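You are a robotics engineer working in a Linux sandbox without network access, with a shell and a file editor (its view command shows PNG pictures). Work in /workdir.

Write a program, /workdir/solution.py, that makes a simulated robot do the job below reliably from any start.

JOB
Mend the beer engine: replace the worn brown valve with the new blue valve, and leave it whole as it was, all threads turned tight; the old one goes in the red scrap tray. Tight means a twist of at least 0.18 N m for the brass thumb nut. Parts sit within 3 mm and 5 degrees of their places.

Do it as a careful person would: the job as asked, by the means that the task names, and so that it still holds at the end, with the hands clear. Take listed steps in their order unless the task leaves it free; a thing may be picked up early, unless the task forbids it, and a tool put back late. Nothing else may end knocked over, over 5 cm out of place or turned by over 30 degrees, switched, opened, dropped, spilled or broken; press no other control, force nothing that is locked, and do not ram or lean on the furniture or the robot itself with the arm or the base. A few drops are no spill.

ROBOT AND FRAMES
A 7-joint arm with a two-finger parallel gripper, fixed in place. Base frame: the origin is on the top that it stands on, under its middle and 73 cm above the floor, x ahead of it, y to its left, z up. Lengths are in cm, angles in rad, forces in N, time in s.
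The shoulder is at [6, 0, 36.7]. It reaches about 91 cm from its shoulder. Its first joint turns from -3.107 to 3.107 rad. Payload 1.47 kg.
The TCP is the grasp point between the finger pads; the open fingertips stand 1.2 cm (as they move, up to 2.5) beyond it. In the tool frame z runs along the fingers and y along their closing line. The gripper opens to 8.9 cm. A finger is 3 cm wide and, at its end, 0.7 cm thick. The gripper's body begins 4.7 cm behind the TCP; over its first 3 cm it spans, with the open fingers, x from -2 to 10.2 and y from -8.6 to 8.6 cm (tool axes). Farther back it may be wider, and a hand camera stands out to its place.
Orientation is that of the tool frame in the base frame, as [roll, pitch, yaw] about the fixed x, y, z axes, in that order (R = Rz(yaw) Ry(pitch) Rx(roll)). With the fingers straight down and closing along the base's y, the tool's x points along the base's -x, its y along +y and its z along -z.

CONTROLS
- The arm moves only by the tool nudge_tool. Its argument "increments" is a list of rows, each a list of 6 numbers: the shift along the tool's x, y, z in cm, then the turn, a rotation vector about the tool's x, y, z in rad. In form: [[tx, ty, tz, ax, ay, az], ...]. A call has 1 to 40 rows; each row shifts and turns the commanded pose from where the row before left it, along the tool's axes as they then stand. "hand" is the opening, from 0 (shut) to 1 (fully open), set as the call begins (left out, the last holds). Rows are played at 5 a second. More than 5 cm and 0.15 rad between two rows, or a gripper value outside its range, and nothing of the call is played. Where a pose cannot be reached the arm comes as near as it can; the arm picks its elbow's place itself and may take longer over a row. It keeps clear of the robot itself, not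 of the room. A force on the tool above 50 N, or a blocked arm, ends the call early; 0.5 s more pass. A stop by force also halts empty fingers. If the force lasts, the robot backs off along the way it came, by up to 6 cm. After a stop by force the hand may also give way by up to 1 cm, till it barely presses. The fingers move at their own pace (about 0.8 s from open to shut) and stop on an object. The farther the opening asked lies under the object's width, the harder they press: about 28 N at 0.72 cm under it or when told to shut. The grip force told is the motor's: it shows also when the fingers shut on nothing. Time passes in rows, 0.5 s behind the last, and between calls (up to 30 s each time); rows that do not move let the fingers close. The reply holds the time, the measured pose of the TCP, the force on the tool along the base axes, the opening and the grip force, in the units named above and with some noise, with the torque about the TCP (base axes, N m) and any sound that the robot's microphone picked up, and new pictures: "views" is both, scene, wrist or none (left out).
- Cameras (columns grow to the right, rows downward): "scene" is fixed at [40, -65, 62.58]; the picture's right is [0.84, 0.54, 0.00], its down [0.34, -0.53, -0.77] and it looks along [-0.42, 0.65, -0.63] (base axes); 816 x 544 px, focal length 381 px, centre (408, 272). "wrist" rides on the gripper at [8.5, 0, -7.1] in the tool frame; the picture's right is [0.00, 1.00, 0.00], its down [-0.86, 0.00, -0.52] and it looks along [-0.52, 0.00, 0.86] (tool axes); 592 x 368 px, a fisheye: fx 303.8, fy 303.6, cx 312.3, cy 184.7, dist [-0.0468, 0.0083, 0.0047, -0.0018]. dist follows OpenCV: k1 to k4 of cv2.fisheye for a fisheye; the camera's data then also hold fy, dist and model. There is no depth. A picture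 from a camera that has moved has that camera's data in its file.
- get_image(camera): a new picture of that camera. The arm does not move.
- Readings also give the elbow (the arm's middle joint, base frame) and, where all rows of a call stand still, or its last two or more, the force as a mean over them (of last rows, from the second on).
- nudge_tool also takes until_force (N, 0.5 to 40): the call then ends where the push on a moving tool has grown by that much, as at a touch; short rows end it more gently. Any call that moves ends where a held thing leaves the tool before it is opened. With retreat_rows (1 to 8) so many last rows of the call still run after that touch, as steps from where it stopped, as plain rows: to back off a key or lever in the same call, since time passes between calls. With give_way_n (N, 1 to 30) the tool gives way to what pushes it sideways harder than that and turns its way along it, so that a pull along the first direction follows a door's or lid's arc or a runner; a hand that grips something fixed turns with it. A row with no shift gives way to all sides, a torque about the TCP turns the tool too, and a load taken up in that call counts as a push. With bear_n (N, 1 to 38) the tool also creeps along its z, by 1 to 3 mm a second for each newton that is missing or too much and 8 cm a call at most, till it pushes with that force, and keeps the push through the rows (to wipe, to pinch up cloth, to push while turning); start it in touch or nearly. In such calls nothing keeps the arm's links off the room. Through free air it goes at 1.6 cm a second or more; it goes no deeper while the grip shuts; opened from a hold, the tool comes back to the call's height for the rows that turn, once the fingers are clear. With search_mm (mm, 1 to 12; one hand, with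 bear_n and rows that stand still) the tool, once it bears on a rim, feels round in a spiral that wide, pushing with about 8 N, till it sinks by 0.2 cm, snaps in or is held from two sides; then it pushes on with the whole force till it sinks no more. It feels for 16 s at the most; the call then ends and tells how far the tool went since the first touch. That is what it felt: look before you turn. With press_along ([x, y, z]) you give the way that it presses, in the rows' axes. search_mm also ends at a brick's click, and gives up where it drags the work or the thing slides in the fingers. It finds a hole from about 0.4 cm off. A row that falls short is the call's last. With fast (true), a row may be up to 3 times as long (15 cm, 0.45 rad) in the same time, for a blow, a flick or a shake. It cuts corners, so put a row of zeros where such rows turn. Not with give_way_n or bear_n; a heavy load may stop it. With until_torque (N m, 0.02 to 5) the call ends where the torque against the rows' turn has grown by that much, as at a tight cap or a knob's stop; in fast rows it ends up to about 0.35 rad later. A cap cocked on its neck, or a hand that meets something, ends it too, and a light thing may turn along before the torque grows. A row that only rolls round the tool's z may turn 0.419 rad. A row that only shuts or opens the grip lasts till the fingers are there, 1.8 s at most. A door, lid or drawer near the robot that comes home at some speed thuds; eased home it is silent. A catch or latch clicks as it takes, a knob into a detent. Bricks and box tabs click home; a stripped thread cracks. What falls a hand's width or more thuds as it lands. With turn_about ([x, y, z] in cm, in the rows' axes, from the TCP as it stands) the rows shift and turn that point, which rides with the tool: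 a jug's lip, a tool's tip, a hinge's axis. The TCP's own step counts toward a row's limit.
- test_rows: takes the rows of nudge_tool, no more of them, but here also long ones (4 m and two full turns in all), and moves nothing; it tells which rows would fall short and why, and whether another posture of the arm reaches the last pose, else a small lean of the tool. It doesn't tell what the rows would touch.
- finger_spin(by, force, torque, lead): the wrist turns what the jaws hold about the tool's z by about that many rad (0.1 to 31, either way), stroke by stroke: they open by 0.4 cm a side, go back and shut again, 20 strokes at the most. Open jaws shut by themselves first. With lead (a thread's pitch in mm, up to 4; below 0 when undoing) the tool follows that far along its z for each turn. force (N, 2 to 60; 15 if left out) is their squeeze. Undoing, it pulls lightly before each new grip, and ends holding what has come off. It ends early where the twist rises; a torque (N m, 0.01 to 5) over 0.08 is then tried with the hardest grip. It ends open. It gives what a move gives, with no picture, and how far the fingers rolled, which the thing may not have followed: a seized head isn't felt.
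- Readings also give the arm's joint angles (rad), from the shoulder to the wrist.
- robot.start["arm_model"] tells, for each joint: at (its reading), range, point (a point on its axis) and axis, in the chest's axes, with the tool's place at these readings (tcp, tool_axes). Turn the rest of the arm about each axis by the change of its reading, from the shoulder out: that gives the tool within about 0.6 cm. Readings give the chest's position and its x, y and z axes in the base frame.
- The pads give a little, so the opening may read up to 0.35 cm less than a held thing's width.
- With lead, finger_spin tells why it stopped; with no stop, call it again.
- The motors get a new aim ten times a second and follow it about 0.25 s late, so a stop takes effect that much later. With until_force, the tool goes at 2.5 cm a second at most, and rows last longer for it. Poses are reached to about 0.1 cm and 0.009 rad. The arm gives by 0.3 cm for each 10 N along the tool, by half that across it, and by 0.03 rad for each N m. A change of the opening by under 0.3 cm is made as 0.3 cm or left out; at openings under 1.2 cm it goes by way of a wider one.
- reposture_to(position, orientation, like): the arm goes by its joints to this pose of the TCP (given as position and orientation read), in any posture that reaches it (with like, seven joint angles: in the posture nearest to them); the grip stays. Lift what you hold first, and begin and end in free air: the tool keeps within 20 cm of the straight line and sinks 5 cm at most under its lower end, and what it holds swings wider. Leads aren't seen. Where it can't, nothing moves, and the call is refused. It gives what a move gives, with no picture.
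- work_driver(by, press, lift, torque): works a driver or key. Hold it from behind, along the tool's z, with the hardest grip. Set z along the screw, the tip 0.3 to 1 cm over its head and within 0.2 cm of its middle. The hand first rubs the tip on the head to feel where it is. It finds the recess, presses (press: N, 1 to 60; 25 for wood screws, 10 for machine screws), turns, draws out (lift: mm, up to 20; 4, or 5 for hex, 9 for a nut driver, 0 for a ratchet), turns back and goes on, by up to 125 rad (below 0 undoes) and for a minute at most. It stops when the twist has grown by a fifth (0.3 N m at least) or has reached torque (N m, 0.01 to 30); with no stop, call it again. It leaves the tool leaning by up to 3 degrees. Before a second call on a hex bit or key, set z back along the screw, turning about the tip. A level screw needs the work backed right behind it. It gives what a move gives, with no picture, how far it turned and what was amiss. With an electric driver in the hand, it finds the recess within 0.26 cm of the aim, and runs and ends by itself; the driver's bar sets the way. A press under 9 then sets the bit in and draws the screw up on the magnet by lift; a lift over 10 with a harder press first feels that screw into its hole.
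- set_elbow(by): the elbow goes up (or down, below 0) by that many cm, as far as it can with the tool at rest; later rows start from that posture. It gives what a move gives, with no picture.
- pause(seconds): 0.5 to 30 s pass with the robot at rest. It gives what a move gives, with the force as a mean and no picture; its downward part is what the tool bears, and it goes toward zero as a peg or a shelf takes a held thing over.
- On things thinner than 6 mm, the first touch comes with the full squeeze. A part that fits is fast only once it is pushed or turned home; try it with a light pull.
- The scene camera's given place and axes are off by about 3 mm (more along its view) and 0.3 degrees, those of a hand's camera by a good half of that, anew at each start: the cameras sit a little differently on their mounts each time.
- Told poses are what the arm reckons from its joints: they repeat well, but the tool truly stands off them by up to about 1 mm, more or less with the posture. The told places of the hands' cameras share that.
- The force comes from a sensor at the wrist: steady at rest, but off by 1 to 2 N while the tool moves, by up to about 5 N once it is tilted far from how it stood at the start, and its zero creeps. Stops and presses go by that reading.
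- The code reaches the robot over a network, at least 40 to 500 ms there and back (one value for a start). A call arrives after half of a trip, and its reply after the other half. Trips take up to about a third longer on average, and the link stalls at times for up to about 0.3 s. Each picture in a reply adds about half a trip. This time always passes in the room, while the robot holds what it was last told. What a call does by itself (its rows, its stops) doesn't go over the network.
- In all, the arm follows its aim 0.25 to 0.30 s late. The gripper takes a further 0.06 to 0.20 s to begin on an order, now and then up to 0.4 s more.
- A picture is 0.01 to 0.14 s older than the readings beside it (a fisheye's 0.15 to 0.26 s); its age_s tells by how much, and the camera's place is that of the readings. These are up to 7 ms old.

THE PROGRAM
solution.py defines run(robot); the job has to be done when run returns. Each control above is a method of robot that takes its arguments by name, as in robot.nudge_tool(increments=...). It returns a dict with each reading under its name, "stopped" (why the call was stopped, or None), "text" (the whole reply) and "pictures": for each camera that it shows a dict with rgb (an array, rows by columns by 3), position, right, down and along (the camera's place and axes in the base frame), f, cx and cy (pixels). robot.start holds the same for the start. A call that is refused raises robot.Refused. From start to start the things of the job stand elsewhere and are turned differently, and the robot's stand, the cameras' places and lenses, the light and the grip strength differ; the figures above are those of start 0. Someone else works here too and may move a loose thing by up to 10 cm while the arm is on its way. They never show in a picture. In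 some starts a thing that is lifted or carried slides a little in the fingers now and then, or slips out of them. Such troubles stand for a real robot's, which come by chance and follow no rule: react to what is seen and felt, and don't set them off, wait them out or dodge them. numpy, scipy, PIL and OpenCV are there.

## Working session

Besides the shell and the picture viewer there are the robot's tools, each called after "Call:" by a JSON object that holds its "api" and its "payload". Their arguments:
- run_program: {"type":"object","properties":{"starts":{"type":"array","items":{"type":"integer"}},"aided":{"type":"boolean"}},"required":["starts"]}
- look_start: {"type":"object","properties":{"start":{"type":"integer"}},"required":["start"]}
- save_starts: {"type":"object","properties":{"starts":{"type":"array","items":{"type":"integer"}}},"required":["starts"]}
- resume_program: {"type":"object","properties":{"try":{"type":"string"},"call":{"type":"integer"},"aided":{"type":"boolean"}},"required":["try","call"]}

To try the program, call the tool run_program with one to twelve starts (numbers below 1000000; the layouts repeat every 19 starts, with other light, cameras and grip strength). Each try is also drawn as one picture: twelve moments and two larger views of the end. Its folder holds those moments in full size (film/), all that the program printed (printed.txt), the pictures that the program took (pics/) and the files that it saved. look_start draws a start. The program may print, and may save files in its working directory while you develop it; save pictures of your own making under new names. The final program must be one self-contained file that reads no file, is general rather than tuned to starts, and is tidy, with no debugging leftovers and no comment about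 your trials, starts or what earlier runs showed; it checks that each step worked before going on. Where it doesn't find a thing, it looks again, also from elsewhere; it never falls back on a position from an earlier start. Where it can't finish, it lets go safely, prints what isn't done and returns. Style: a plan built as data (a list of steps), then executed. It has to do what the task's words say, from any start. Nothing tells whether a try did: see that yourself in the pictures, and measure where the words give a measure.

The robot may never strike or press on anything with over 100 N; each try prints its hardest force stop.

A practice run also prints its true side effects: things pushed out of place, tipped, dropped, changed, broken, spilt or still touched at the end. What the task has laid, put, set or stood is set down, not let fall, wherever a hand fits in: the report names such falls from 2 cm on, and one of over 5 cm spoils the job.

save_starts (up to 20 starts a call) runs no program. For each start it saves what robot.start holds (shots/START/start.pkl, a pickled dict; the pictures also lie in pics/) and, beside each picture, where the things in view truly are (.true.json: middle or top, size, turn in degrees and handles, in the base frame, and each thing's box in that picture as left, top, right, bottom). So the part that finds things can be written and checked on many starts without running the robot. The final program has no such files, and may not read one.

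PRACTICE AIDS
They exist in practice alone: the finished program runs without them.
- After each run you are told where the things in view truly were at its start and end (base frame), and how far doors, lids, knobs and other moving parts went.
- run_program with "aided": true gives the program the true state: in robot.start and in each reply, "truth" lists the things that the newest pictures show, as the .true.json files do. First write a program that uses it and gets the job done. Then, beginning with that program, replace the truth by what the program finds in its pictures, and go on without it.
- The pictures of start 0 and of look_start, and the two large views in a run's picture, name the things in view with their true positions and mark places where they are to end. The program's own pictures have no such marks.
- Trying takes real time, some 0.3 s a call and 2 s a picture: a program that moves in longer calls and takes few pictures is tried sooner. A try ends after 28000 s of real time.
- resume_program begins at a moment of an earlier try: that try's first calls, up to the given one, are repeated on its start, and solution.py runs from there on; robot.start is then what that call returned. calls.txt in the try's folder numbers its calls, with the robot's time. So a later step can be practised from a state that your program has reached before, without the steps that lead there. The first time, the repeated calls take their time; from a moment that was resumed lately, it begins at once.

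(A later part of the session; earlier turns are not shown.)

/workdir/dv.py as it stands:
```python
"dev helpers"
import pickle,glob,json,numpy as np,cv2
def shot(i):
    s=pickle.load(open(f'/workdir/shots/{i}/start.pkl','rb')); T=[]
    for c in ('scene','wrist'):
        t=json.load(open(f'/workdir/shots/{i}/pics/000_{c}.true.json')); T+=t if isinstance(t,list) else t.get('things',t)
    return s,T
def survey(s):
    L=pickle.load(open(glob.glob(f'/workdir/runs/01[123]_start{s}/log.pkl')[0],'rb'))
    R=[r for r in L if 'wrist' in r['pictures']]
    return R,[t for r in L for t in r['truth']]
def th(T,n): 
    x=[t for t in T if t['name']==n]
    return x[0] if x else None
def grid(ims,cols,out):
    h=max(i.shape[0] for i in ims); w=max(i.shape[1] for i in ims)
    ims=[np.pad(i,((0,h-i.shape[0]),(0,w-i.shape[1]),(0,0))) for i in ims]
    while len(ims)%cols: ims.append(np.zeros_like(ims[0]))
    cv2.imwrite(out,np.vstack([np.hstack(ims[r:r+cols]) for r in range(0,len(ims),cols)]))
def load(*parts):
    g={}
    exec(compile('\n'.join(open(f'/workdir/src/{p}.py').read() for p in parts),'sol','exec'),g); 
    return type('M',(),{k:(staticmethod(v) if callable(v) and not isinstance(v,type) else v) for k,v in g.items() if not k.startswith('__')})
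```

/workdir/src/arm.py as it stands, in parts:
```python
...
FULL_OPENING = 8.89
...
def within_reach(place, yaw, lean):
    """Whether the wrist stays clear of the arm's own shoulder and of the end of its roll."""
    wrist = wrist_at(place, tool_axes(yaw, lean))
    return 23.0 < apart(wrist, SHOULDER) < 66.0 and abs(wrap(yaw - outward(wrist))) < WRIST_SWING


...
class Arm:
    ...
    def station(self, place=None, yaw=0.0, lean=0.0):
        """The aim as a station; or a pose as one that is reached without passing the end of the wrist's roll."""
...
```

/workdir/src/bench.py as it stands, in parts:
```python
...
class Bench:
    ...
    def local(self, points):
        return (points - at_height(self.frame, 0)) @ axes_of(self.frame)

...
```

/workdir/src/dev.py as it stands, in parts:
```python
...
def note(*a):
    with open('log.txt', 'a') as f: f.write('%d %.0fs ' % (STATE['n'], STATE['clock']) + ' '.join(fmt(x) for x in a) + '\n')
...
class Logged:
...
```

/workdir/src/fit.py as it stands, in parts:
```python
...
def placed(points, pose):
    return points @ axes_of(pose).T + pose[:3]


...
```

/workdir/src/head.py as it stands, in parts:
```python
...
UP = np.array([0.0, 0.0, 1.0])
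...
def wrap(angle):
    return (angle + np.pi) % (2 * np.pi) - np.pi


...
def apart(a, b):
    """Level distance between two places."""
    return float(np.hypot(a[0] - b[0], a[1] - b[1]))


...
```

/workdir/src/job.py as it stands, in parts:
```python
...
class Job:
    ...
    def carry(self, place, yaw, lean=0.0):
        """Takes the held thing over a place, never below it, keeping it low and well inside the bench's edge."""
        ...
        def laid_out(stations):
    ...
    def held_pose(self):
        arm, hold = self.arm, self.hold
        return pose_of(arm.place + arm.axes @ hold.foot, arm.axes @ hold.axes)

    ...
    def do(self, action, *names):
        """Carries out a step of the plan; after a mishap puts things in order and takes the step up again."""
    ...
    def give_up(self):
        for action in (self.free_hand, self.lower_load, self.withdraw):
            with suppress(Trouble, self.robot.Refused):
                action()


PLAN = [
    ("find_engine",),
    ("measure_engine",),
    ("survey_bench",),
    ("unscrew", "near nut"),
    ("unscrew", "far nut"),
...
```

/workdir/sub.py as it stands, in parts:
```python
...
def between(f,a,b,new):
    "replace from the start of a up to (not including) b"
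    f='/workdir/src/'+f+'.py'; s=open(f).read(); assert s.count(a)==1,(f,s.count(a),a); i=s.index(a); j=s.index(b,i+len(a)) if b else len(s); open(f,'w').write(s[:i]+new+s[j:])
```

```bash
cd /workdir && cat src/view.py src/fit.py
```

```text
# ---------------------------------------------------------------- pictures

def sample(image, pixels):
    """Bilinear values of an image at pixel places; zero outside it."""
    flat = pixels.reshape(-1, 2).astype(np.float32)
    count = len(flat)
    flat = np.pad(flat, ((0, -count % 1024), (0, 0))).reshape(-1, 1024, 2)
    values = cv2.remap(image, flat, None, cv2.INTER_LINEAR)
    return values.reshape(-1, *image.shape[2:])[:count].reshape(pixels.shape[:-1] + image.shape[2:])


def blur(image, sigma):
    return cv2.GaussianBlur(image, (0, 0), sigma)


def tint(rgb, colour):
    """How strongly pixels show a colour, from 0 to 1, whatever their brightness."""
    r, g, b = np.moveaxis(rgb, -1, 0)
    top = np.maximum(np.maximum(r, g), b) + 0.04
    if colour == "brass":
        value = (np.minimum(r, g) - b - 0.7 * np.maximum(0.72 * r - g, 0) - 2 * np.maximum(g - 1.05 * r, 0)) / top * 2.2
    elif colour == "brown":
        value = np.minimum(2.0 * (r - b), 12.0 * (g - 0.85 * b - 0.15 * r)) / top
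    elif colour == "blue":
        value = ((b - r) / top - 0.2) * 3.0 * (b > g)
    elif colour == "glass":
        value = (g - 0.36) * 8.0
    else:
        value = ((r - g) / top - 0.3) * 4.0 * (g - b < 0.35 * (r - b))
    return np.clip(value, 0, 1).astype(np.float32)


class View:
    """A picture and its camera. `mount` is the camera's shift and turn off its told place, in its own axes."""

    def __init__(self, picture, mount=None):
        self.picture = picture
        self.rgb = picture["rgb"].astype(np.float32) / 255
        self.remount(np.zeros(6) if mount is None else mount)
        self.soft, self._edges = blur(self.rgb, 0.6), {}

    def remount(self, mount):
        told = np.array([self.picture[name] for name in ("right", "down", "along")], float)
        self.mount = mount
        self.eye = np.array(self.picture["position"], float) + mount[:3] @ told
        self.axes = turn(mount[3:]).T @ told

    def project(self, points):
        lens = self.picture
        x, y, z = np.moveaxis((points - self.eye) @ self.axes.T, -1, 0)
        if "dist" in lens:
            off = np.maximum(np.hypot(x, y), 1e-9)
            angle = np.minimum(np.arctan2(off, z), 1.4)
            scale = angle * np.polyval([*lens["dist"][::-1], 1.0], angle * angle) / off
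        else:
            scale = 1 / np.maximum(z, 1e-3)
        return np.stack([lens["cx"] + lens["f"] * x * scale,
                         lens["cy"] + lens.get("fy", lens["f"]) * y * scale], -1)

    def inside(self, pixels, border=3):
        rows, columns = self.rgb.shape[:2]
        u, v = pixels[..., 0], pixels[..., 1]
        within = (u > border) & (u < columns - 1 - border) & (v > border) & (v < rows - 1 - border)
        if "dist" in self.picture:
            within &= np.hypot(u - self.picture["cx"], v - self.picture["cy"]) < 0.95 * self.picture["f"]
        return within

    def colours(self, points):
        return sample(self.rgb, self.project(points))

    def scale(self, point):
        """Pixels per cm at a point."""
        return self.picture["f"] / np.linalg.norm(point - self.eye)

    @cached_property
    def greenness(self):
        """The same view in grey, bright where it is greener than usual."""
        r, g, b = np.moveaxis(np.log(blur(self.rgb, 1.6) + 0.02), -1, 0)
        green = g - (r + b) / 2
        grey = 255 * np.clip(0.3 + 6 * (green - np.median(green)), 0.1, 0.7)
        return View({**self.picture, "rgb": np.dstack([grey] * 3)}, self.mount)

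    def edges(self, grain):
        """For each pixel the edge's direction, as a doubled angle, with a length that levels off at 1."""
        if grain not in self._edges:
            soft = blur(np.sqrt(self.rgb + 0.01), grain)
            gx, gy = (cv2.Sobel(soft, cv2.CV_32F, dx, 1 - dx) / 8 for dx in (1, 0))
            xx, yy, xy = (gx * gx).mean(-1), (gy * gy).mean(-1), (gx * gy).mean(-1)
            floor = max((0.006 / grain) ** 2, 4 * float(np.median(xx + yy)))
            self._edges[grain] = np.stack([xx - yy, 2 * xy], -1) / (xx + yy + floor)[..., None]
        return self._edges[grain]


def engine_guesses(views, centre, half, count=3):
    """Likely places of the engine, best first, as (place, yaw): two brass spots with the dark gland between."""
    step = 0.33
    points = lattice(centre, half, step, NUT_TOP - 0.5)
    best, turns = np.zeros(points.shape[:2]), np.zeros(points.shape[:2])
    for view in views:
        pixels = view.project(points)
        rgb = sample(blur(view.rgb, 0.7), pixels)
        brass = tint(rgb, "brass")
        spots = np.sqrt(np.clip(blur(brass, 0.6 / step) - blur(brass, 2.0 / step), 0, 1)) * view.inside(pixels)
        light = np.log(rgb.mean(-1) + 0.03)
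        dark = np.clip(blur(light, 2.0 / step) - blur(light, 0.7 / step), 0, 0.3)
        for yaw in np.arange(0, np.pi, np.pi / 36):
            arm = heading(yaw)[:2] * ROD_X / step
            ends = [ndimage.shift(spots, side * arm, order=1) for side in (1, -1)]
            score = np.minimum(*ends) * (0.15 + dark) * np.clip(1 - 1.5 * spots, 0, 1)
            turns[score > best] = yaw
            best = np.maximum(best, score)
    guesses = []
    for _ in range(count):
        cell = np.unravel_index(np.argmax(best), best.shape)
        guesses.append((at_height(points[cell], 0), turns[cell]))
        best[np.linalg.norm(points - points[cell], axis=-1) < 6] = 0
    return guesses


# ---------------------------------------------------------------- finding parts by their outlines
# A pose is [x, y, z of the foot, yaw, lean about x, lean about y].

def pose_at(place, z, yaw=0.0):
    return np.array([place[0], place[1], z, yaw, 0.0, 0.0])


def axes_of(pose):
    return turn([pose[4], pose[5], 0]) @ turn([0, 0, pose[3]])


def pose_of(place, axes):
    lean = heading(bearing(axes[:, 2]) + np.pi / 2) * np.arccos(np.clip(axes[2, 2], -1, 1))
    return np.array([*place, bearing((turn(-lean) @ axes)[:, 0]), *lean[:2]])


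def stands(pose):
    return np.hypot(*pose[4:]) < 0.25


def placed(points, pose):
    return points @ axes_of(pose).T + pose[:3]


def middle(kind, pose):
    return placed(kind.height / 2 * UP, pose)


def within(kind, points, depth):
    """Which points, in a part's own axes, lie at least so deep inside it."""
    x, y, z = np.moveaxis(points, -1, 0)
    inside = [(np.hypot(x, y) < radius - depth) & (z > low + depth) & (z < high - depth) for radius, low, high in kind.body]
    if kind.slab:
        inside.append((points < np.subtract(kind.slab, depth)).all(-1) & (points > [depth - kind.slab[0], depth - kind.slab[1], depth]).all(-1))
    return np.any(inside, axis=0)


def is_patch(kind, pose):
    return kind.clear and not stands(pose)


def outline(kind, pose, eye):
    """Points on the part's visible edges and the edges' directions, in the part's own axes."""
    eye = (eye - pose[:3]) @ axes_of(pose)
    points, along = [], []

    def line(start, end, count):
        points.append(np.linspace(start, end, count))
        along.append(np.tile(unit(np.subtract(end, start)), (count, 1)))

    for x, radius, z in kind.rings:
        angles = np.linspace(0, 2 * np.pi, 24 if radius < 0.7 else 48, endpoint=False)
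        points.append(radius * heading(angles) + [x, 0, z])
        along.append(heading(angles + np.pi / 2))
    for radius, low, high in kind.flanks:
        half_seen = np.arccos(min(radius / max(np.hypot(*eye[:2]), 1e-6), 1))
        for side in (1, -1):
            foot = radius * heading(bearing(eye) + side * half_seen)
            line(foot + low * UP, foot + high * UP, int(3 * (high - low)) + 2)
    if kind.slab:
        x, y, z = kind.slab * np.array([1, 1, eye[2] > 0])
        for side in (1, -1):
            line([0.3 - x, side * y, z], [x - 0.3, side * y, z], 30)
            line([side * x, 0.3 - y, z], [side * x, y - 0.3, z], 16)
    points, along = np.concatenate(points), np.concatenate(along)
    steps = np.outer([1, -1] if is_patch(kind, pose) else [1], np.geomspace(0.15, 6, 9)).reshape(-1, 1)
    seen = ~within(kind, points[:, None] + unit(eye - points)[:, None] * steps, 0.03).any(1)
    return points[seen], along[seen]


def edge_normals(view, points, along):
    pixels = view.project(points)
    run = unit(view.project(points + 0.02 * along) - pixels)
    return pixels, np.stack([-run[..., 1], run[..., 0]], -1)


def painted(view, colour, points):
    """How strongly the picture shows a colour at points; brass may glare white."""
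    rgb = view.colours(points)
    return np.maximum(tint(rgb, colour), 0.5 * (rgb[..., :2].min(-1) > 0.93) * (colour == "brass"))


def likeness(view, kind, pose, shifts=np.zeros((1, 3)), grain=1):
    """For each shift of the pose, how much of the part's outline and colour the picture shows there: 0 to 1."""
    view, paint = (view.greenness, ("glass", 0, 0)) if is_patch(kind, pose) else (view, kind.paint)
    points, along = outline(kind, pose, view.eye)
    if not kind.more_rings and kind.body:
        _, spread = np.unique(view.project(placed(points, pose)) // (3 * grain), axis=0, return_index=True)
        points, along = points[spread], along[spread]
    pixels, normals = edge_normals(view, placed(points, pose) + shifts[:, None], along @ axes_of(pose).T)
    edges = sample(view.edges(grain), pixels)
    nx, ny = normals[..., 0], normals[..., 1]
    agree = (edges[..., 0] * (nx * nx - ny * ny) + edges[..., 1] * 2 * nx * ny) * view.inside(pixels)
    score = np.maximum(agree, -0.3).mean(1)
    if paint:
        colour, radius, z = paint
        if not stands(pose):
            radius, z = 0.4 * kind.radius, kind.height * (1 + axes_of(pose)[2, 2]) / 2
        band = placed(radius * heading(np.arange(12) * np.pi / 6) + z * UP, pose)
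        score *= np.clip(0.3 + 1.4 * painted(view, colour, band + shifts[:, None]).mean(1), 0, 1)
    return score


def edge_misses(view, kind, pose, reach, free):
    """For the outline's points: pixels to the nearest edge, its strength, and how the pose's free numbers move them."""
    view = view.greenness if is_patch(kind, pose) else view
    points, along = outline(kind, pose, view.eye)
    pixels, normals = edge_normals(view, placed(points, pose), along @ axes_of(pose).T)
    offsets = np.arange(-reach - 1, reach + 1.01, 0.25)
    profile = sample(view.soft, pixels[:, None] + offsets[:, None] * normals[:, None])
    slope = np.linalg.norm(ndimage.gaussian_filter1d(profile, 2.0, axis=1, order=1, mode="nearest"), axis=-1)
    inner = slope[:, 1:-1]
    crest = (inner >= slope[:, :-2]) & (inner > slope[:, 2:]) & (np.abs(offsets[1:-1]) <= reach)
    merit = crest * inner * np.exp(-0.5 * (offsets[1:-1] / reach) ** 2)
    rows, k = np.arange(len(points)), merit.argmax(1) + 1
    before, peak, after = slope[rows, k - 1], slope[rows, k], slope[rows, k + 1]
    found = offsets[k] + 0.125 * (before - after) / np.minimum(before - 2 * peak + after, -1e-9)
    seen = (merit.max(1) > 0) & view.inside(pixels)
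    effect = [((view.project(placed(points, pose + 1e-3 * np.eye(6)[i])) - pixels) * normals).sum(1) * 1e3 for i in free]
    return np.where(seen, found, 0), seen * peak ** 2 / (peak ** 2 + 0.004 ** 2), np.stack(effect, 1)


def refine(views, kind, pose, slack, reaches=(4.0, 3.0, 2.0, 1.5, 1.5)):
    """Fits the outline to the pictures' edges. `slack` is how far each of the pose's numbers may be off."""
    start, pose, slack = pose, pose.copy(), np.asarray(slack, float)
    free = np.flatnonzero(slack)
    for reach in reaches:
        found, strength, effect = map(np.concatenate, zip(*(edge_misses(view, kind, pose, reach, free) for view in views)))
        prior, step = np.diag(slack[free] ** -2.0), np.zeros(len(free))
        for _ in range(6):
            weight = strength / (1 + ((found - effect @ step) / (0.4 * reach)) ** 2) ** 2
            step = np.linalg.solve(effect.T @ (effect * weight[:, None]) + prior,
                                   effect.T @ (weight * found) + prior @ (start - pose)[free])
        pose[free] += step
    return pose


def locate(view, kind, pose, half):
    """The best place of a standing part within `half` of a pose, and its likeness."""
    step = 1.5 / view.scale(pose[:3] + kind.height * UP)
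    shifts = lattice([0, 0], half, step).reshape(-1, 3)
    scores = np.concatenate([likeness(view, kind, pose, some) for some in np.array_split(shifts, len(shifts) // 4000 + 1)])
    pose = pose + np.r_[shifts[scores.argmax()], 0, 0, 0]
    pose = refine([view], kind, pose, [0.5, 0.5, 0, 0.2 if kind.slab else 0, 0, 0])
    return pose, float(likeness(view, kind, pose)[0])


def locate_turned(view, kind, pose, half):
    """Like `locate`, for a part that may also have been turned."""
    if not kind.slab:
        return locate(view, kind, pose, half)
    turned = [pose + [0, 0, 0, yaw, 0, 0] for yaw in np.arange(-np.pi / 2, np.pi / 2, np.pi / 36)]
    shifts = lattice([0, 0], half, max(half / 8, 0.15)).reshape(-1, 3)
    return locate(view, kind, max(turned, key=lambda each: likeness(view, kind, each, shifts).max()), half)


def sightings(view, kind, centre, half):
    """Where the picture shows a standing thing of a coloured kind: (pose, likeness) for each patch of its colour."""
    colour, _, z = kind.paint
    step = kind.radius / 5
    points = lattice(centre, half, step, z)
    shown = blur(tint(view.colours(points), colour), 3.0)
    peaks = np.argwhere((shown == ndimage.maximum_filter(shown, 11)) & (shown > 0.2))
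    peaks = sorted(map(tuple, peaks), key=lambda cell: -shown[cell])[:6]
    return [locate_turned(view, kind, pose_at(points[cell], 0), max(kind.radius * 0.7, 2.0)) for cell in peaks]


def resting(kind, place, yaw, tip=0.0):
    """The pose of a part that rests with its middle over a place and its top tipped toward `yaw`."""
    pose = np.array([0, 0, 0, yaw, *tip * heading(yaw + np.pi / 2)[:2]])
    pose[:3] = place - at_height(middle(kind, pose), placed(shape(kind), pose)[:, 2].min())
    return pose


def fallen_poses(views, kind, places, credit):
    """Likely (likeness, pose) of a part that has come to rest in some way on one of the places."""
    def agreed(pose, *args):
        return np.sort([likeness(view, kind.whole, pose, *args) for view in views], 0)[-2:].mean(0)

    guesses, centre = [], places.mean(0)
    yaws = np.linspace(0, np.pi if kind.slab else 2 * np.pi, 2 * int(kind.size * (1.5 if kind.slab else 2.5)), endpoint=False)
    for pose in [resting(kind, centre, yaw, tip) for tip in kind.rests
                 for yaw in (yaws if kind.slab or 0 < tip < np.pi else [0.0])]:
        scores = np.concatenate([agreed(pose, some - centre, 2) for some in np.array_split(places, len(places) // 3000 + 1)])
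        for _ in range(4):
            best = scores.argmax()
            guess = pose + np.r_[places[best] - centre, 0, 0, 0]
            guesses.append((scores[best] * credit(guess), guess))
            scores[np.linalg.norm(places - places[best], axis=1) < 1.5] = -1
    poses = [refine(views, kind.whole, pose, [1, 1, 1, 0.3 * bool(kind.slab), 0.3, 0.3], (7, 5, 4, 3, 2, 1.5))
             for _, pose in sorted(guesses, key=lambda guess: -guess[0])[:40]]
    return [(float(agreed(pose)[0]) * credit(pose), pose) for pose in poses]


def calibrate(close, far, nuts):
    """From views of the two nuts on the engine: the camera's mount and the nuts' places."""
    marks = []
    for view, noise in [(view, 0.3) for view in close] + [(view, 0.8) for view in far]:
        for which, nut in enumerate(nuts):
            pose, score = locate(view, NUT, pose_at(nut, NUT.home), 0.9)
            if score > 0.35:
                marks.append((view, noise, which, view.project(at_height(pose, NUT_TOP))))
    if len(marks) < 8:
        raise Trouble("the nuts cannot be made out from enough sides")

    def misses(x):
        for view in close + far:
            view.remount(x[:6])
        pixels = [(view.project(at_height(x[6 + 2 * which:], x[10])) - pixel) / noise for view, noise, which, pixel in marks]
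        return np.r_[np.ravel(pixels), x[:3] / 0.3, x[3:6] / 0.005, (x[10] - NUT_TOP) / 0.03,
                     (apart(x[6:8], x[8:10]) - 2 * ROD_X) / 0.01]

    guess = np.r_[np.zeros(6), nuts[0][:2], nuts[1][:2], NUT_TOP]
    fit = least_squares(misses, guess, x_scale=[1, 1, 1, 0.02, 0.02, 0.02, 1, 1, 1, 1, 1], loss="soft_l1").x
    note('calib', len(marks), np.sqrt(np.mean(misses(fit) ** 2)), fit[10])  #D
    misses(fit)
    return fit[:6], (fit[6:8], fit[8:10])
```

```bash
cd /workdir && rm -f tmp/log.txt; time python3 t8.py 3 4 5 6 10 12 2>&1 | cut -c1-200; grep park tmp/log.txt
```

```text
3 near nut 1.6s [13.3 14.8 14.8 14.8 13.4  9.4  5.4  4.4  4.4  3.2  2. ]
3 far nut 1.3s [13.3 14.8 14.8 14.8 13.4  9.4  5.4  2.6  2.   2.   2.   2.   2.   2.   2.   2.   2.   2.   2. ]
3 top plate 1.3s [15.1 16.4 16.4 16.4 16.4 14.4 12.2  9.1  5.1  4.2  2.6  2.6  2.6]
3 piston 1.1s [10.9 12.2 12.2 12.2 12.2  8.2  4.2  3.5  2.   2. ]
3 barrel 1.1s [ 3.7  6.4  6.4  6.4  6.4  4.2  5.2  7.2  5.5  4.7  4.8  8.8 12.8 14.8 14.8 10.8  6.8  3.2  3.2  3.2  2. ]
3 old valve 1.4s [3.6 6.  6.  6.  4.2 4.2 3.5 3.5 3.5 3.5 2.4 4.4 4.4 4.4 4.8 4.8 4.8 4.8]
3 new valve 1.1s [ 0.   2.6  2.6  2.6  2.6  3.5  3.5  6.   8.  10.2 10.2  6.2  6. ]
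3 barrel 1.1s [ 0.   2.   3.2  3.2  3.2  6.8 10.8 14.8 14.8 12.8  8.8  4.8  4.7  5.5  7.2  5.2  4.2  6.4  6.4  6.4  6.4]
4 near nut 1.1s [13.3 14.8 16.4 16.4 16.4 15.2 12.7 11.2  9.6  7.4  7.4  9.6  9.6  6.9  3.2  3.2  3.2  3.2  3.2  2.6  2.6  2. ]
4 far nut 0.9s [13.3 14.8 14.8 13.7 13.4 10.2  7.6  7.4]
4 top plate 1.0s [15.1 16.4 16.4 16.4 16.4 12.4  9.1  7.1  4.7  3.1  2.6  2.6  2.6  4.8  4.8  4.8  4.8  4.8  4.8  4.8  4.8  4.8  4.4  2. ]
4 piston 0.7s [10.9 12.2 12.2 12.2 12.2  8.2  4.2  2.   2.   2. ]
4 barrel 0.7s [ 3.7  6.4  6.4  7.5 11.5 13.5 13.5 13.5 13.5 13.5 13.5  9.5  5.5  2. ]
4 old valve 1.0s [3.6 6.  6.  6.  6.  3.9 3.9 3.5 3.5 3.5 3.5 3.5 3.5 3.5 3.5 4.4 4.4 4.4 4.4 4.8 4.8 4.8 4.8 4.8 2.8]
4 new valve 0.8s [0.  2.  2.  2.6 2.6 3.5 3.5 3.5 3.5 3.5 3.5 2.  3.9 4.2 6.  6.  6. ]
4 barrel 0.7s [ 0.   2.   5.5  9.5 13.5 13.5 13.5 13.5 13.5 13.5 11.5  7.5  6.4  6.4]
5 near nut 1.0s [13.3 15.3 16.3 16.4 16.4 13.4 12.2 10.4 10.4  9.6  9.6  9.6  5.6  2.6]
5 far nut 0.8s [13.3 14.8 14.8 14.8 12.2  8.2  4.2  3.5  3.5  3.5  3.5  2.3  2.   2.   2.   2. ]
5 top plate 1.0s [15.1 16.4 16.4 16.4 16.4 14.4 12.2  9.1  5.1  4.8  4.8  4.8  4.8  4.8  4.8  4.8  4.8  4.8  4.8  4.8  4.8  4.8  4.8  4.8]
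5 piston 0.7s [10.9 12.2 12.2 12.2 12.2  8.2  4.2  3.9  2. ]
5 barrel 0.7s [3.7 6.4 6.4 6.4 6.4 4.2 6.6 6.6 7.2 9.2 9.2 5.2 3.5 3.5 2.6]
5 old valve 0.9s [3.6 6.  6.  6.  8.  8.  6.  8.  8.  8.  6.  5.4 5.4 5.4 5.4 5.4 5.4 4.8 2.8 2.4]
5 new valve 0.9s [ 0.   2.   6.   8.  10.  10.  10.  10.  10.  10.  10.   8.   8.   8.   6.   5.2  6.9  6.9  8.5  6.5  4.   6.   6.   6.   6. ]
5 barrel 0.7s [0.  2.6 3.5 3.5 5.2 9.2 9.2 7.2 6.6 6.6 4.2 6.4 6.4 6.4 6.4]
6 near nut 1.3s [13.3 14.8 14.8 13.7 13.4 10.2  7.6  7.4  3.4  2. ]
6 far nut 1.0s [13.3 14.8 14.8 14.8 12.2  8.2  4.2  2.   2.   2.   2.   2. ]
6 top plate 1.0s [15.1 16.4 16.4 16.4 16.4 14.4 12.2  8.2  4.2  2.6  2.6  2.6  2. ]
6 piston 0.9s [10.9 12.2 12.2 12.2 12.2  8.2  4.2  3.9  2. ]
6 barrel 0.9s [ 3.7  6.4  6.4  7.5 11.5 13.5 11.5  7.5  3.5]
6 old valve 1.1s [3.6 6.  6.  6.  6.  6.  8.  8.  8.  8.5 8.5 8.5 8.5 8.5 8.5 6.9 6.9 4.8 4.8 2.8 2.4]
6 new valve 1.0s [0.  2.  2.  3.6 3.6 6.  8.  8.  8.  8.  8.  8.  8.  6.  6. ]
6 barrel 0.9s [ 0.   2.3  5.5  9.5 13.5 13.5  9.5  6.4  6.4]
10 near nut 1.2s [13.3 14.8 14.8 13.7 13.4 12.2  8.6  7.4]
10 far nut 1.2s [13.3 14.8 14.8 14.8 13.4 12.2 10.4  7.4  5.4  3.5  3.5  3.5  3.5  2. ]
10 top plate 1.1s [15.1 16.4 16.4 16.4 16.4 12.4 10.2  7.1  4.2  4.2  2.6  2.6  2.6]
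10 piston 1.5s [10.9 12.8 14.8 14.8 14.8 12.2  8.2  4.2  3.5  4.8  4.8  4.8  2.   2.   2.   2.   2.   2.   2.   2.   2. ]
10 barrel 0.9s [3.7 6.4 6.4 6.4 6.4 4.2 4.7 4.7 4.7 4.7 2.7 2.6 2.6 2.6]
10 old valve 1.1s [3.6 6.  6.  6.  8.  8.  8.  6.  3.5 3.5 3.5 3.5 2.8 4.8 4.8 4.8 4.8]
10 new valve 0.9s [0.  2.  2.6 2.6 4.2 6.  6.  6.  6. ]
10 barrel 0.9s [0.  2.  2.6 2.6 2.6 4.7 4.7 4.7 4.7 4.7 4.9 6.4 6.4 6.4]
12 near nut 1.3s [13.3 14.8 15.2 15.2 13.4 13.4 10.2  7.4]
12 far nut 1.4s [13.3 14.8 16.4 16.4 16.4 16.4 13.7 13.7 13.4  9.4  5.4  2.8  3.3  4.4  4.7  4.7  4.7  4.7  3.3  2. ]
12 top plate 1.2s [15.1 16.4 16.4 16.4 16.4 14.4 12.2  9.1  5.1  4.2  2.6  2.6  2.6]
12 piston 1.3s [10.9 12.2 12.2 12.2 12.2  8.2  4.2  3.9  2.6  3.2  3.2  3.2  3.2  3.2  2.   2.   2. ]
12 barrel 1.0s [3.7 6.4 6.4 6.4 6.4 4.2 4.7 4.7 4.7 4.7 2.7 2.6 2.6 2.6]
12 old valve 1.3s [ 3.6  6.   6.   6.   8.   8.   8.5 10.1  8.5  8.   8.2 10.2 10.2  8.2  6.   4.4  4.4  4.4  4.4  4.8  4.8  4.8  4.8  4.8  2.4]
12 new valve 1.1s [ 0.   2.   2.6  6.   8.   8.   6.9 10.1 10.1  6.9  8.  10.2 10.2 10.2  6.2]
12 barrel 1.0s [0.  2.  2.6 2.6 2.6 4.7 4.7 4.7 4.7 4.7 4.9 6.4 6.4 6.4]
0 0s park near nut [-18.20 10.50 0.00] 0.52 4 0.80
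0 0s park far nut [-4.20 11.90 0.00] 0.00 3 0.80
0 0s park top plate [18.20 -1.40 0.00] 0.00 0 0.80
0 0s park piston [4.90 11.20 0.00] 0.00 1 0.80
0 0s park barrel [15.40 7.00 0.00] 0.00 0 0.80
0 0s park near nut [10.50 -11.20 0.00] 0.00 4 0.80
0 0s park far nut [4.20 -11.90 0.00] 0.00 3 0.80
0 0s park top plate [25.90 -9.80 0.00] 0.00 0 0.80
0 0s park piston [4.20 11.20 0.00] 0.00 1 0.80
0 0s park barrel [15.40 8.40 0.00] 0.00 0 0.80
0 0s park near nut [14.00 6.30 0.00] 0.00 4 0.80
0 0s park far nut [14.70 -7.70 0.00] 0.00 3 0.80
0 0s park top plate [33.60 -7.70 0.00] 0.00 0 0.80
0 0s park piston [4.90 -11.20 0.00] 0.00 1 0.80
0 0s park barrel [14.00 0.00 0.00] 0.00 0 0.80
0 0s park near nut [-9.80 -13.30 0.00] 0.00 4 0.80
0 0s park far nut [10.50 -13.30 0.00] 0.00 3 0.80
0 0s park top plate [18.20 -7.00 0.00] 0.00 0 0.80
0 0s park piston [4.20 -11.20 0.00] 0.00 1 0.80
0 0s park barrel [-3.50 -11.20 0.00] 0.00 0 0.80
0 0s park near nut [-3.50 11.20 0.00] 0.00 4 0.80
0 0s park far nut [-9.80 11.20 0.00] 0.00 3 0.80
0 0s park top plate [18.20 0.70 0.00] 0.00 0 0.80
0 0s park piston [-30.80 7.70 0.00] 0.00 1 0.80
0 0s park barrel [15.40 9.10 0.00] 0.00 0 0.80
0 0s park near nut [0.000 11.20 0.00] 1.05 4 0.80
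0 0s park far nut [-14.70 7.70 0.00] 0.00 3 0.80
0 0s park top plate [18.20 -1.40 0.00] 0.00 0 0.80
0 0s park piston [22.40 -8.40 0.00] 0.00 1 0.80
0 0s park barrel [15.40 7.00 0.00] 0.00 0 0.80
real	1m10.241s
user	1m9.695s
sys	0m0.174s
```

```bash
cd /workdir && python3 - <<'E'
from sub import *
between('src/job.py','        corners = placed(np.array([[x, y, 0] for x in (-14','        path = min((laid_out(','''        order = 1 if apart(arm.aim, self.frame) < apart(place, self.frame) else -1
        ways = [placed(np.array(way), self.frame) for x in (-14, -7, 0, 7, 14) for y in (-11, -7, 7, 11)
                for way in ([(x, y, 0)], [(0, y, 0), (x, y, 0)][::order])[:2 if x else 1]]
        attitudes = {(round(arm.yaw, 2), round(arm.lean, 2)), (round(wrap(yaw), 2), round(lean, 2))}
        detours = [[arm.station(corner, *attitude) for corner in way] for way in ways for attitude in attitudes
                   if all(within_reach(corner, *attitude) for corner in way)]
''')
E
sed -n '/def carry/,/return arrived/p' src/job.py; cat sub.py; rm -f tmp/log.txt; time python3 t8.py 3 4 5 6 10 12 2>&1 | grep -E "barrel|valve|piston" | cut -c1-200
```

```text
    def carry(self, place, yaw, lean=0.0):
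        """Takes the held thing over a place, never below it, keeping it low and well inside the bench's edge."""
        arm, points = self.arm, self.obstacles()
        blocks = hand_blocks(arm.width) + [self.hold.block]

        def laid_out(stations):
            path = [(arm.aim, arm.aim_axes)] + path_through([station * [1, 1, 0, 1, 1] for station in stations], 1.0)
            least = np.array([max(headroom(points, *pose, blocks, 1.0),
                                  19.0 * (apart(wrist_at(*pose), SHOULDER) < 22.5)) for pose in path])
            least[0], least[-1] = max(least[0], arm.aim[2]), max(least[-1], place[2])
            rows = np.arange(len(path))
            heights = (least - 2.0 * np.maximum(np.abs(rows - rows[:, None]) - 1, 0)).max(1)
            fall, edge = heights - blocks[-1][3], self.bench.edge_from(np.array([point for point, _ in path]))
            cost = np.sum(1 + (fall / 3) ** 2 + 2 * np.maximum(6 + 1.2 * fall - edge, 0))
            return cost, [(at_height(point, z), axes) for (point, axes), z in zip(path, heights)]

        corners = placed(np.array([[x, y, 0] for x in (-14, -7, 0, 7, 14) for y in (-11, -7, 7, 11)]), self.frame)
        detours = [[arm.station(corner, *attitude)] for corner in corners
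                   for attitude in ((arm.yaw, arm.lean), (yaw, lean)) if within_reach(corner, *attitude)]
        path = min((laid_out([arm.station(), *via, arm.station(place, yaw, lean)]) for via in [[]] + detours),
                   key=lambda way: way[0])[1]
        note('carry', len(path), np.array([p[2] - self.hold.foot[2] for p, _ in path[::3]]))  #D
        self.rise(path[0][0][2])
        arrived = arm.follow(path[1:])
        self.check_hold()
        return arrived
def sub(f,a,b):
    f='/workdir/src/'+f+'.py'; s=open(f).read(); assert s.count(a)==1,(f,s.count(a),a); open(f,'w').write(s.replace(a,b))
def between(f,a,b,new):
    "replace from the start of a up to (not including) b"
    f='/workdir/src/'+f+'.py'; s=open(f).read(); assert s.count(a)==1,(f,s.count(a),a); i=s.index(a); j=s.index(b,i+len(a)) if b else len(s); open(f,'w').write(s[:i]+new+s[j:])
3 piston 1.0s [10.9 12.2 12.2 12.2 12.2  8.2  4.2  3.5  2.   2. ]
3 barrel 1.0s [ 3.7  6.4  6.4  6.4  6.4  4.2  5.2  7.2  5.5  4.7  4.8  8.8 12.8 14.8 14.8 10.8  6.8  3.2  3.2  3.2  2. ]
3 old valve 1.5s [3.6 6.  6.  6.  4.2 4.2 3.5 3.5 3.5 3.5 2.4 4.4 4.4 4.4 4.8 4.8 4.8 4.8]
3 new valve 1.1s [ 0.   2.6  2.6  2.6  2.6  3.5  3.5  6.   8.  10.2 10.2  6.2  6. ]
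3 barrel 1.0s [ 0.   2.   3.2  3.2  3.2  6.8 10.8 14.8 14.8 12.8  8.8  4.8  4.7  5.5  7.2  5.2  4.2  6.4  6.4  6.4  6.4]
4 piston 0.7s [10.9 12.2 12.2 12.2 12.2  8.2  4.2  2.   2.   2. ]
4 barrel 0.7s [ 3.7  6.4  6.4  7.5 11.5 13.5 13.5 13.5 13.5 13.5 13.5  9.5  5.5  2. ]
4 old valve 1.1s [3.6 6.  6.  6.  6.  3.9 3.9 3.5 3.5 3.5 3.5 3.5 3.5 3.5 3.5 4.4 4.4 4.4 4.4 4.8 4.8 4.8 4.8 4.8 2.8]
4 new valve 0.7s [0.  2.  2.  2.6 2.6 3.5 3.5 3.5 3.5 3.5 3.5 2.  3.9 4.2 6.  6.  6. ]
4 barrel 0.7s [ 0.   2.   5.5  9.5 13.5 13.5 13.5 13.5 13.5 13.5 11.5  7.5  6.4  6.4]
5 piston 0.8s [10.9 12.2 12.2 12.2 12.2  8.2  4.2  3.9  2. ]
5 barrel 0.6s [3.7 6.4 6.4 6.4 6.4 4.2 6.6 6.6 7.2 9.2 9.2 5.2 3.5 3.5 2.6]
5 old valve 0.9s [3.6 6.  6.  6.  8.  8.  6.  8.  8.  8.  6.  5.4 5.4 5.4 5.4 5.4 5.4 4.8 2.8 2.4]
5 new valve 1.0s [ 0.   2.   6.   8.  10.  10.  10.  10.  10.  10.  10.   8.   8.   8.   6.   5.2  6.9  6.9  8.5  6.5  4.   6.   6.   6.   6. ]
5 barrel 0.6s [0.  2.6 3.5 3.5 5.2 9.2 9.2 7.2 6.6 6.6 4.2 6.4 6.4 6.4 6.4]
6 piston 0.9s [10.9 12.2 12.2 12.2 12.2  8.2  4.2  3.9  2. ]
6 barrel 0.9s [ 3.7  6.4  6.4  7.5 11.5 13.5 11.5  7.5  3.5]
6 old valve 1.1s [3.6 6.  6.  6.  6.  6.  8.  8.  8.  8.5 8.5 8.5 8.5 8.5 8.5 6.9 6.9 4.8 4.8 2.8 2.4]
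6 new valve 0.9s [0.  2.  2.  3.6 3.6 6.  8.  8.  8.  8.  8.  8.  8.  6.  6. ]
6 barrel 0.9s [ 0.   2.3  5.5  9.5 13.5 13.5  9.5  6.4  6.4]
10 piston 1.8s [10.9 12.8 14.8 14.8 14.8 12.2  8.2  4.2  3.5  4.8  4.8  4.8  2.   2.   2.   2.   2.   2.   2.   2.   2. ]
10 barrel 1.1s [3.7 6.4 6.4 6.4 6.4 4.2 4.7 4.7 4.7 4.7 2.7 2.6 2.6 2.6]
10 old valve 1.1s [3.6 6.  6.  6.  8.  8.  8.  6.  3.5 3.5 3.5 3.5 2.8 4.8 4.8 4.8 4.8]
10 new valve 0.9s [0.  2.  2.6 2.6 4.2 6.  6.  6.  6. ]
10 barrel 1.0s [0.  2.  2.6 2.6 2.6 4.7 4.7 4.7 4.7 4.7 4.9 6.4 6.4 6.4]
12 piston 1.3s [10.9 12.2 12.2 12.2 12.2  8.2  4.2  3.9  2.6  3.2  3.2  3.2  3.2  3.2  2.   2.   2. ]
12 barrel 1.2s [3.7 6.4 6.4 6.4 6.4 4.2 4.7 4.7 4.7 4.7 2.7 2.6 2.6 2.6]
12 old valve 1.3s [ 3.6  6.   6.   6.   8.   8.   8.5 10.1  8.5  8.   8.2 10.2 10.2  8.2  6.   4.4  4.4  4.4  4.4  4.8  4.8  4.8  4.8  4.8  2.4]
12 new valve 1.1s [ 0.   2.   2.6  6.   8.   8.   6.9 10.1 10.1  6.9  8.  10.2 10.2 10.2  6.2]
12 barrel 1.2s [0.  2.  2.6 2.6 2.6 4.7 4.7 4.7 4.7 4.7 4.9 6.4 6.4 6.4]Traceback (most recent call last):
  File "<stdin>", line 2, in <module>
  File "/workdir/sub.py", line 5, in between
    f='/workdir/src/'+f+'.py'; s=open(f).read(); assert s.count(a)==1,(f,s.count(a),a); i=s.index(a); j=s.index(b,i+len(a)) if b else len(s); open(f,'w').write(s[:i]+new+s[j:])
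                                 ~~~~^^^
FileNotFoundError: [Errno 2] No such file or directory: '/workdir/src/src/job.py.py'

real	1m11.061s
user	1m11.028s
sys	0m0.129s
```

```bash
cd /workdir && python3 - <<'E'
from sub import *
between('job','        corners = placed(np.array([[x, y, 0] for x in (-14','        path = min((laid_out(','''        order = 1 if apart(arm.aim, self.frame) < apart(place, self.frame) else -1
        ways = [placed(np.array(way), self.frame) for x in (-14, -7, 0, 7, 14) for y in (-11, -8, -5, 5, 8, 11)
                for way in ([(x, y, 0)], [(0, y, 0), (x, y, 0)][::order])[:2 if x else 1]]
        attitudes = {(round(arm.yaw, 2), round(arm.lean, 2)), (round(wrap(yaw), 2), round(lean, 2))}
        detours = [[arm.station(corner, *attitude) for corner in way] for way in ways for attitude in attitudes
                   if all(within_reach(corner, *attitude) for corner in way)]
''')
E
rm -f tmp/log.txt; time python3 t8.py 3 4 5 6 12 2>&1 | grep -E "barrel|valve|piston" | cut -c1-200
```

```text
3 piston 1.6s [10.9 12.2 12.2 12.2 12.2  8.2  4.2  3.9  2.6  2.6  2.6  2.6  2.6  3.2  3.2  3.2  3.2  3.2  3.2  4.2  4.2  4.2  2.6  2. ]
3 barrel 1.6s [3.7 6.4 6.4 6.4 6.4 4.2 4.7 4.7 4.7 4.7 4.7 4.2 4.2 3.2 3.2 3.2 4.4 4.4 3.2 2. ]
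3 old valve 3.9s [3.6 6.  6.  6.  4.2 4.2 2.6 2.6 4.4 4.4 4.4 4.4 4.8 4.8 4.8 4.8]
3 new valve 3.3s [0.  2.  2.  2.  2.  2.  2.  3.5 3.5 3.9 4.7 6.  6.  6.  6.  6. ]
3 barrel 1.6s [0.  2.  3.2 4.4 4.4 3.2 3.2 3.2 4.2 4.2 4.7 4.7 4.7 4.7 4.7 4.2 6.4 6.4 6.4 6.4]
4 piston 1.1s [10.9 12.2 12.2 12.2 12.2  8.2  4.2  2.   2.   2. ]
4 barrel 1.0s [3.7 6.4 6.4 6.4 6.4 9.2 9.2 6.6 6.6 4.6 2.6 2.6 2.  2. ]
4 old valve 2.6s [3.6 6.  6.  6.  6.  6.  3.9 3.9 2.6 2.6 2.6 2.6 2.6 4.4 4.4 4.4 4.4 4.8 4.8 4.8 4.8 2.8 2.4]
4 new valve 2.1s [0.  2.  2.  2.  3.5 3.5 3.5 3.5 2.6 2.6 3.9 3.9 6.  6.  6.  6.  6. ]
4 barrel 1.0s [0.  2.  2.  2.6 2.6 4.2 6.6 6.6 7.2 9.2 7.2 6.4 6.4 6.4]
5 piston 1.0s [10.9 12.2 12.2 12.2 12.2  8.2  4.2  3.9  2.6  2.6  3.5  3.5  3.5  3.5  3.5  3.5  3.5  2.6  2.6  3.5  3.5  4.2  2.6  2.6  2.   2. ]
5 barrel 0.8s [3.7 6.4 6.4 6.4 6.4 4.2 4.7 4.7 4.7 4.7 4.7 4.2 4.2 3.5 3.5 3.5]
5 old valve 2.4s [3.6 6.  6.  6.  6.  4.  3.9 3.6 3.6 3.6 3.6 3.6 5.4 5.4 5.4 5.4 5.4 4.8 4.8 2.4]
5 new valve 2.3s [ 0.   2.   2.   6.   8.  10.  10.  10.  10.   8.   6.   3.5  3.5  3.6  3.6  3.6  2.   3.9  4.   6.   6.   6.   6. ]
5 barrel 0.9s [0.  2.6 3.5 3.5 3.5 4.2 4.7 4.7 4.7 4.7 4.7 3.9 4.9 6.4 6.4 6.4]
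6 piston 1.3s [10.9 12.2 12.2 12.2 12.2  8.2  4.2  3.9  2. ]
6 barrel 1.3s [3.7 6.4 6.4 6.4 6.4 4.9 4.7 3.9 2. ]
6 old valve 3.2s [ 3.6  6.   6.   6.   8.   8.2 10.2 10.2  8.2  5.2  5.2  6.9  6.9  5.2  5.2  4.8  4.8  4.8  2.4]
6 new valve 2.7s [ 0.   2.   2.   2.6  2.6  4.2  8.2 10.2 10.2 10.2  8.   6.   6.   6. ]
6 barrel 1.3s [0.  2.  3.9 4.7 4.9 6.4 6.4 6.4 6.4]
12 piston 2.1s [10.9 12.2 12.2 12.2 12.2  8.2  4.2  3.9  2.6  2.6  2.6  2.6  2.6  2.   2.   2.   2. ]
12 barrel 1.6s [3.7 6.4 6.4 6.4 6.4 4.2 4.7 4.7 4.7 4.7 4.7 4.2 4.2 3.2 3.2 3.2 4.4 4.4 3.2 2. ]
12 old valve 3.9s [3.6 6.  6.  6.  8.  8.  6.  8.  8.  8.  6.  3.6 3.6 3.6 2.4 2.8 4.8 4.8 4.8 4.8 2.8]
12 new valve 3.2s [0.  2.  2.  2.  2.  3.6 3.6 3.6 6.  8.  8.  6.  4.  8.  8.  6.  6.  6. ]
12 barrel 1.6s [0.  2.  3.2 4.4 4.4 3.2 3.2 3.2 4.2 4.2 4.7 4.7 4.7 4.7 4.7 4.2 6.4 6.4 6.4 6.4]
real	1m37.649s
user	1m36.378s
sys	0m0.134s
```

```bash
cd /workdir && cat > exp/drop2.py <<'E'
def run(robot):
    try: run2(robot)
    except Exception:
        import traceback; note('CRASH', traceback.format_exc())
def run2(robot):
    raw = robot; robot = Logged(robot); job = Job(robot); arm = job.arm
    rng = np.random.default_rng(int(abs(raw.start['position'][0]) * 1000) + SEED)
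    targets = set(int(t) for t in rng.choice(CHOICES, DROPS, replace=False))
    note('TARGETS', sorted(targets))
    follow = arm.follow; armed = [False]; carry = job.carry; now = [0]
    def my_follow(path, rest=0, **k):
        if armed[0] and len(path) > 4 and not k:
            armed[0] = False
            n = int(rng.integers(2, len(path) - 1)); th = job.hold.thing
            follow(path[:n]); at = job.held_pose()
            follow(path[n:n + 3], hand=min((arm.width + 0.8) / FULL_OPENING, 1)); follow([], 2)
            note('DROP', th.name, n, len(path), at, job.bench.local(at[:3]))
            return follow(path[n + 3:], 4, hand=th.kind.squeeze / FULL_OPENING)
        return follow(path, rest, **k)
    def my_carry(*a, **k):
        armed[0] = now[0] in targets; targets.discard(now[0])
        try: return carry(*a, **k)
        finally: armed[0] = False
    arm.follow = my_follow; job.carry = my_carry
    for index, step in enumerate(PLAN):
        now[0] = index
        note('==', index, *step)
        try:
            job.do(*step)
        except (Trouble, robot.Refused) as trouble:
            note('GIVE UP', trouble)
            job.give_up()
            print(f"Stopped: {trouble}.")
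            return
    print("The beer engine is mended.")
SEED = 1; DROPS = 2; CHOICES = [3, 4, 5, 6, 7, 8, 9, 10, 11, 12, 13, 14]
E
cat build.py; python3 build.py tail exp/drop2.py && python3 -c "import solution"
```

```text
import sys,re,base64,zlib,pickle
dev='final' not in sys.argv
parts=['head']+(['dev'] if dev else [])+open('/workdir/src/ORDER').read().split()
s=''.join(open(f'/workdir/src/{p}.py').read() for p in parts)
if not dev: s=''.join(l for l in s.splitlines(True) if not l.rstrip().endswith('#D'))
if 'resume' in sys.argv:
    raw=open(f'/workdir/runs/{sys.argv[2]}/state_{sys.argv[3]}.bin','rb').read()
    s=s.replace('RESUME = None','RESUME = %r'%base64.b64encode(raw).decode()); print('call',pickle.loads(zlib.decompress(raw))['n'])
if 'tail' in sys.argv: s+='\n'+open(sys.argv[sys.argv.index('tail')+1]).read()
s=re.sub(r'\n{4,}','\n\n\n',s)
compile(s,'s','exec'); open('/workdir/solution.py','w').write(s); print(len(s.splitlines()),'lines')
1867 lines
```

Call:
{"api": "run_program", "payload": {"starts": [1,7], "aided": true}}

```text
start 1: the program ran to its end; ended at 1051 s after 573 calls; force stops 0; side effects: none; picture: runs/030_start1/film.png
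truly, at the start (base frame, cm): blue valve middle [36.8, 30.3, 1.2], turned 14.0 degrees; clear barrel middle [20.7, 28.8, 6.2], turned 45.0 degrees; piston middle [20.7, 28.8, 8.7], turned 45.0 degrees; top plate middle [20.7, 28.8, 11.4], turned 45.0 degrees; brass thumb nut middle [17.5, 25.5, 12.1], turned 45.0 degrees; brass thumb nut middle [24.0, 32.0, 12.1], turned 45.0 degrees; scrap tray top [37.4, 43.6, 0.4], turned -25.0 degrees; leaflet middle [8.1, 47.6, 13.3], turned 52.0 degrees
truly, at the end (base frame, cm): blue valve middle [20.8, 28.8, 3.2], turned 108.0 degrees; clear barrel middle [30.5, 24.0, 3.3], turned -27.0 degrees; piston middle [32.1, 55.1, 5.8], turned 45.0 degrees; top plate middle [25.6, 45.8, 1.2], turned 31.0 degrees; brass thumb nut middle [34.1, 25.4, 0.8], turned 105.0 degrees; brass thumb nut middle [30.1, 20.4, 0.8], turned 108.0 degrees; worn brown valve middle [37.9, 43.6, 1.6], turned 50.0 degrees; scrap tray top [37.8, 43.5, 0.4], turned -26.0 degrees; red scrap tray middle [37.8, 43.5, 1.4], turned -26.0 degrees; leaflet middle [7.9, 47.7, 13.3], turned 52.0 degrees
Trying again: the top plate slipped out of the fingers.
Trying again: the barrel slipped out of the fingers.
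Trying again: the barrel is not to be found.
Trying again: the barrel is not to be found.
Trying again: the barrel is not to be found.
Stopped: the barrel is not to be found.

start 7: the program ran to its end; ended at 564 s after 284 calls; force stops 0; side effects: none; picture: runs/030_start7/film.png
truly, at the start (base frame, cm): blue valve middle [48.0, -1.6, 1.2], turned 95.0 degrees; clear barrel middle [35.0, 5.7, 6.2], turned 0.0 degrees; piston middle [35.0, 5.7, 8.7], turned 0.0 degrees; top plate middle [35.0, 5.7, 11.4], turned 0.0 degrees; brass thumb nut middle [30.4, 5.7, 12.1], turned 0.0 degrees; brass thumb nut middle [39.6, 5.7, 12.1], turned 0.0 degrees; scrap tray top [57.2, 0.4, 0.4], turned 96.0 degrees; leaflet middle [43.1, 23.7, 13.3], turned -2.0 degrees
truly, at the end (base frame, cm): blue valve middle [48.0, -1.6, 1.2], turned 95.0 degrees; clear barrel middle [35.0, 5.7, 6.2], turned 0.0 degrees; piston middle [35.0, 5.7, 8.7], turned 0.0 degrees; top plate middle [35.0, 5.7, 11.4], turned 0.0 degrees; brass thumb nut middle [39.6, 5.7, 12.1], turned 0.0 degrees; scrap tray top [57.2, 0.4, 0.4], turned 96.0 degrees; leaflet middle [43.1, 23.7, 13.3], turned -2.0 degrees; red scrap tray middle [57.2, 0.4, 1.4], turned 96.0 degrees
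Trying again: the near nut slipped out of the fingers.
Trying again: the near nut is not to be found.
Trying again: the near nut is not to be found.
Trying again: the near nut is not to be found.
Stopped: the near nut is not to be found.
```

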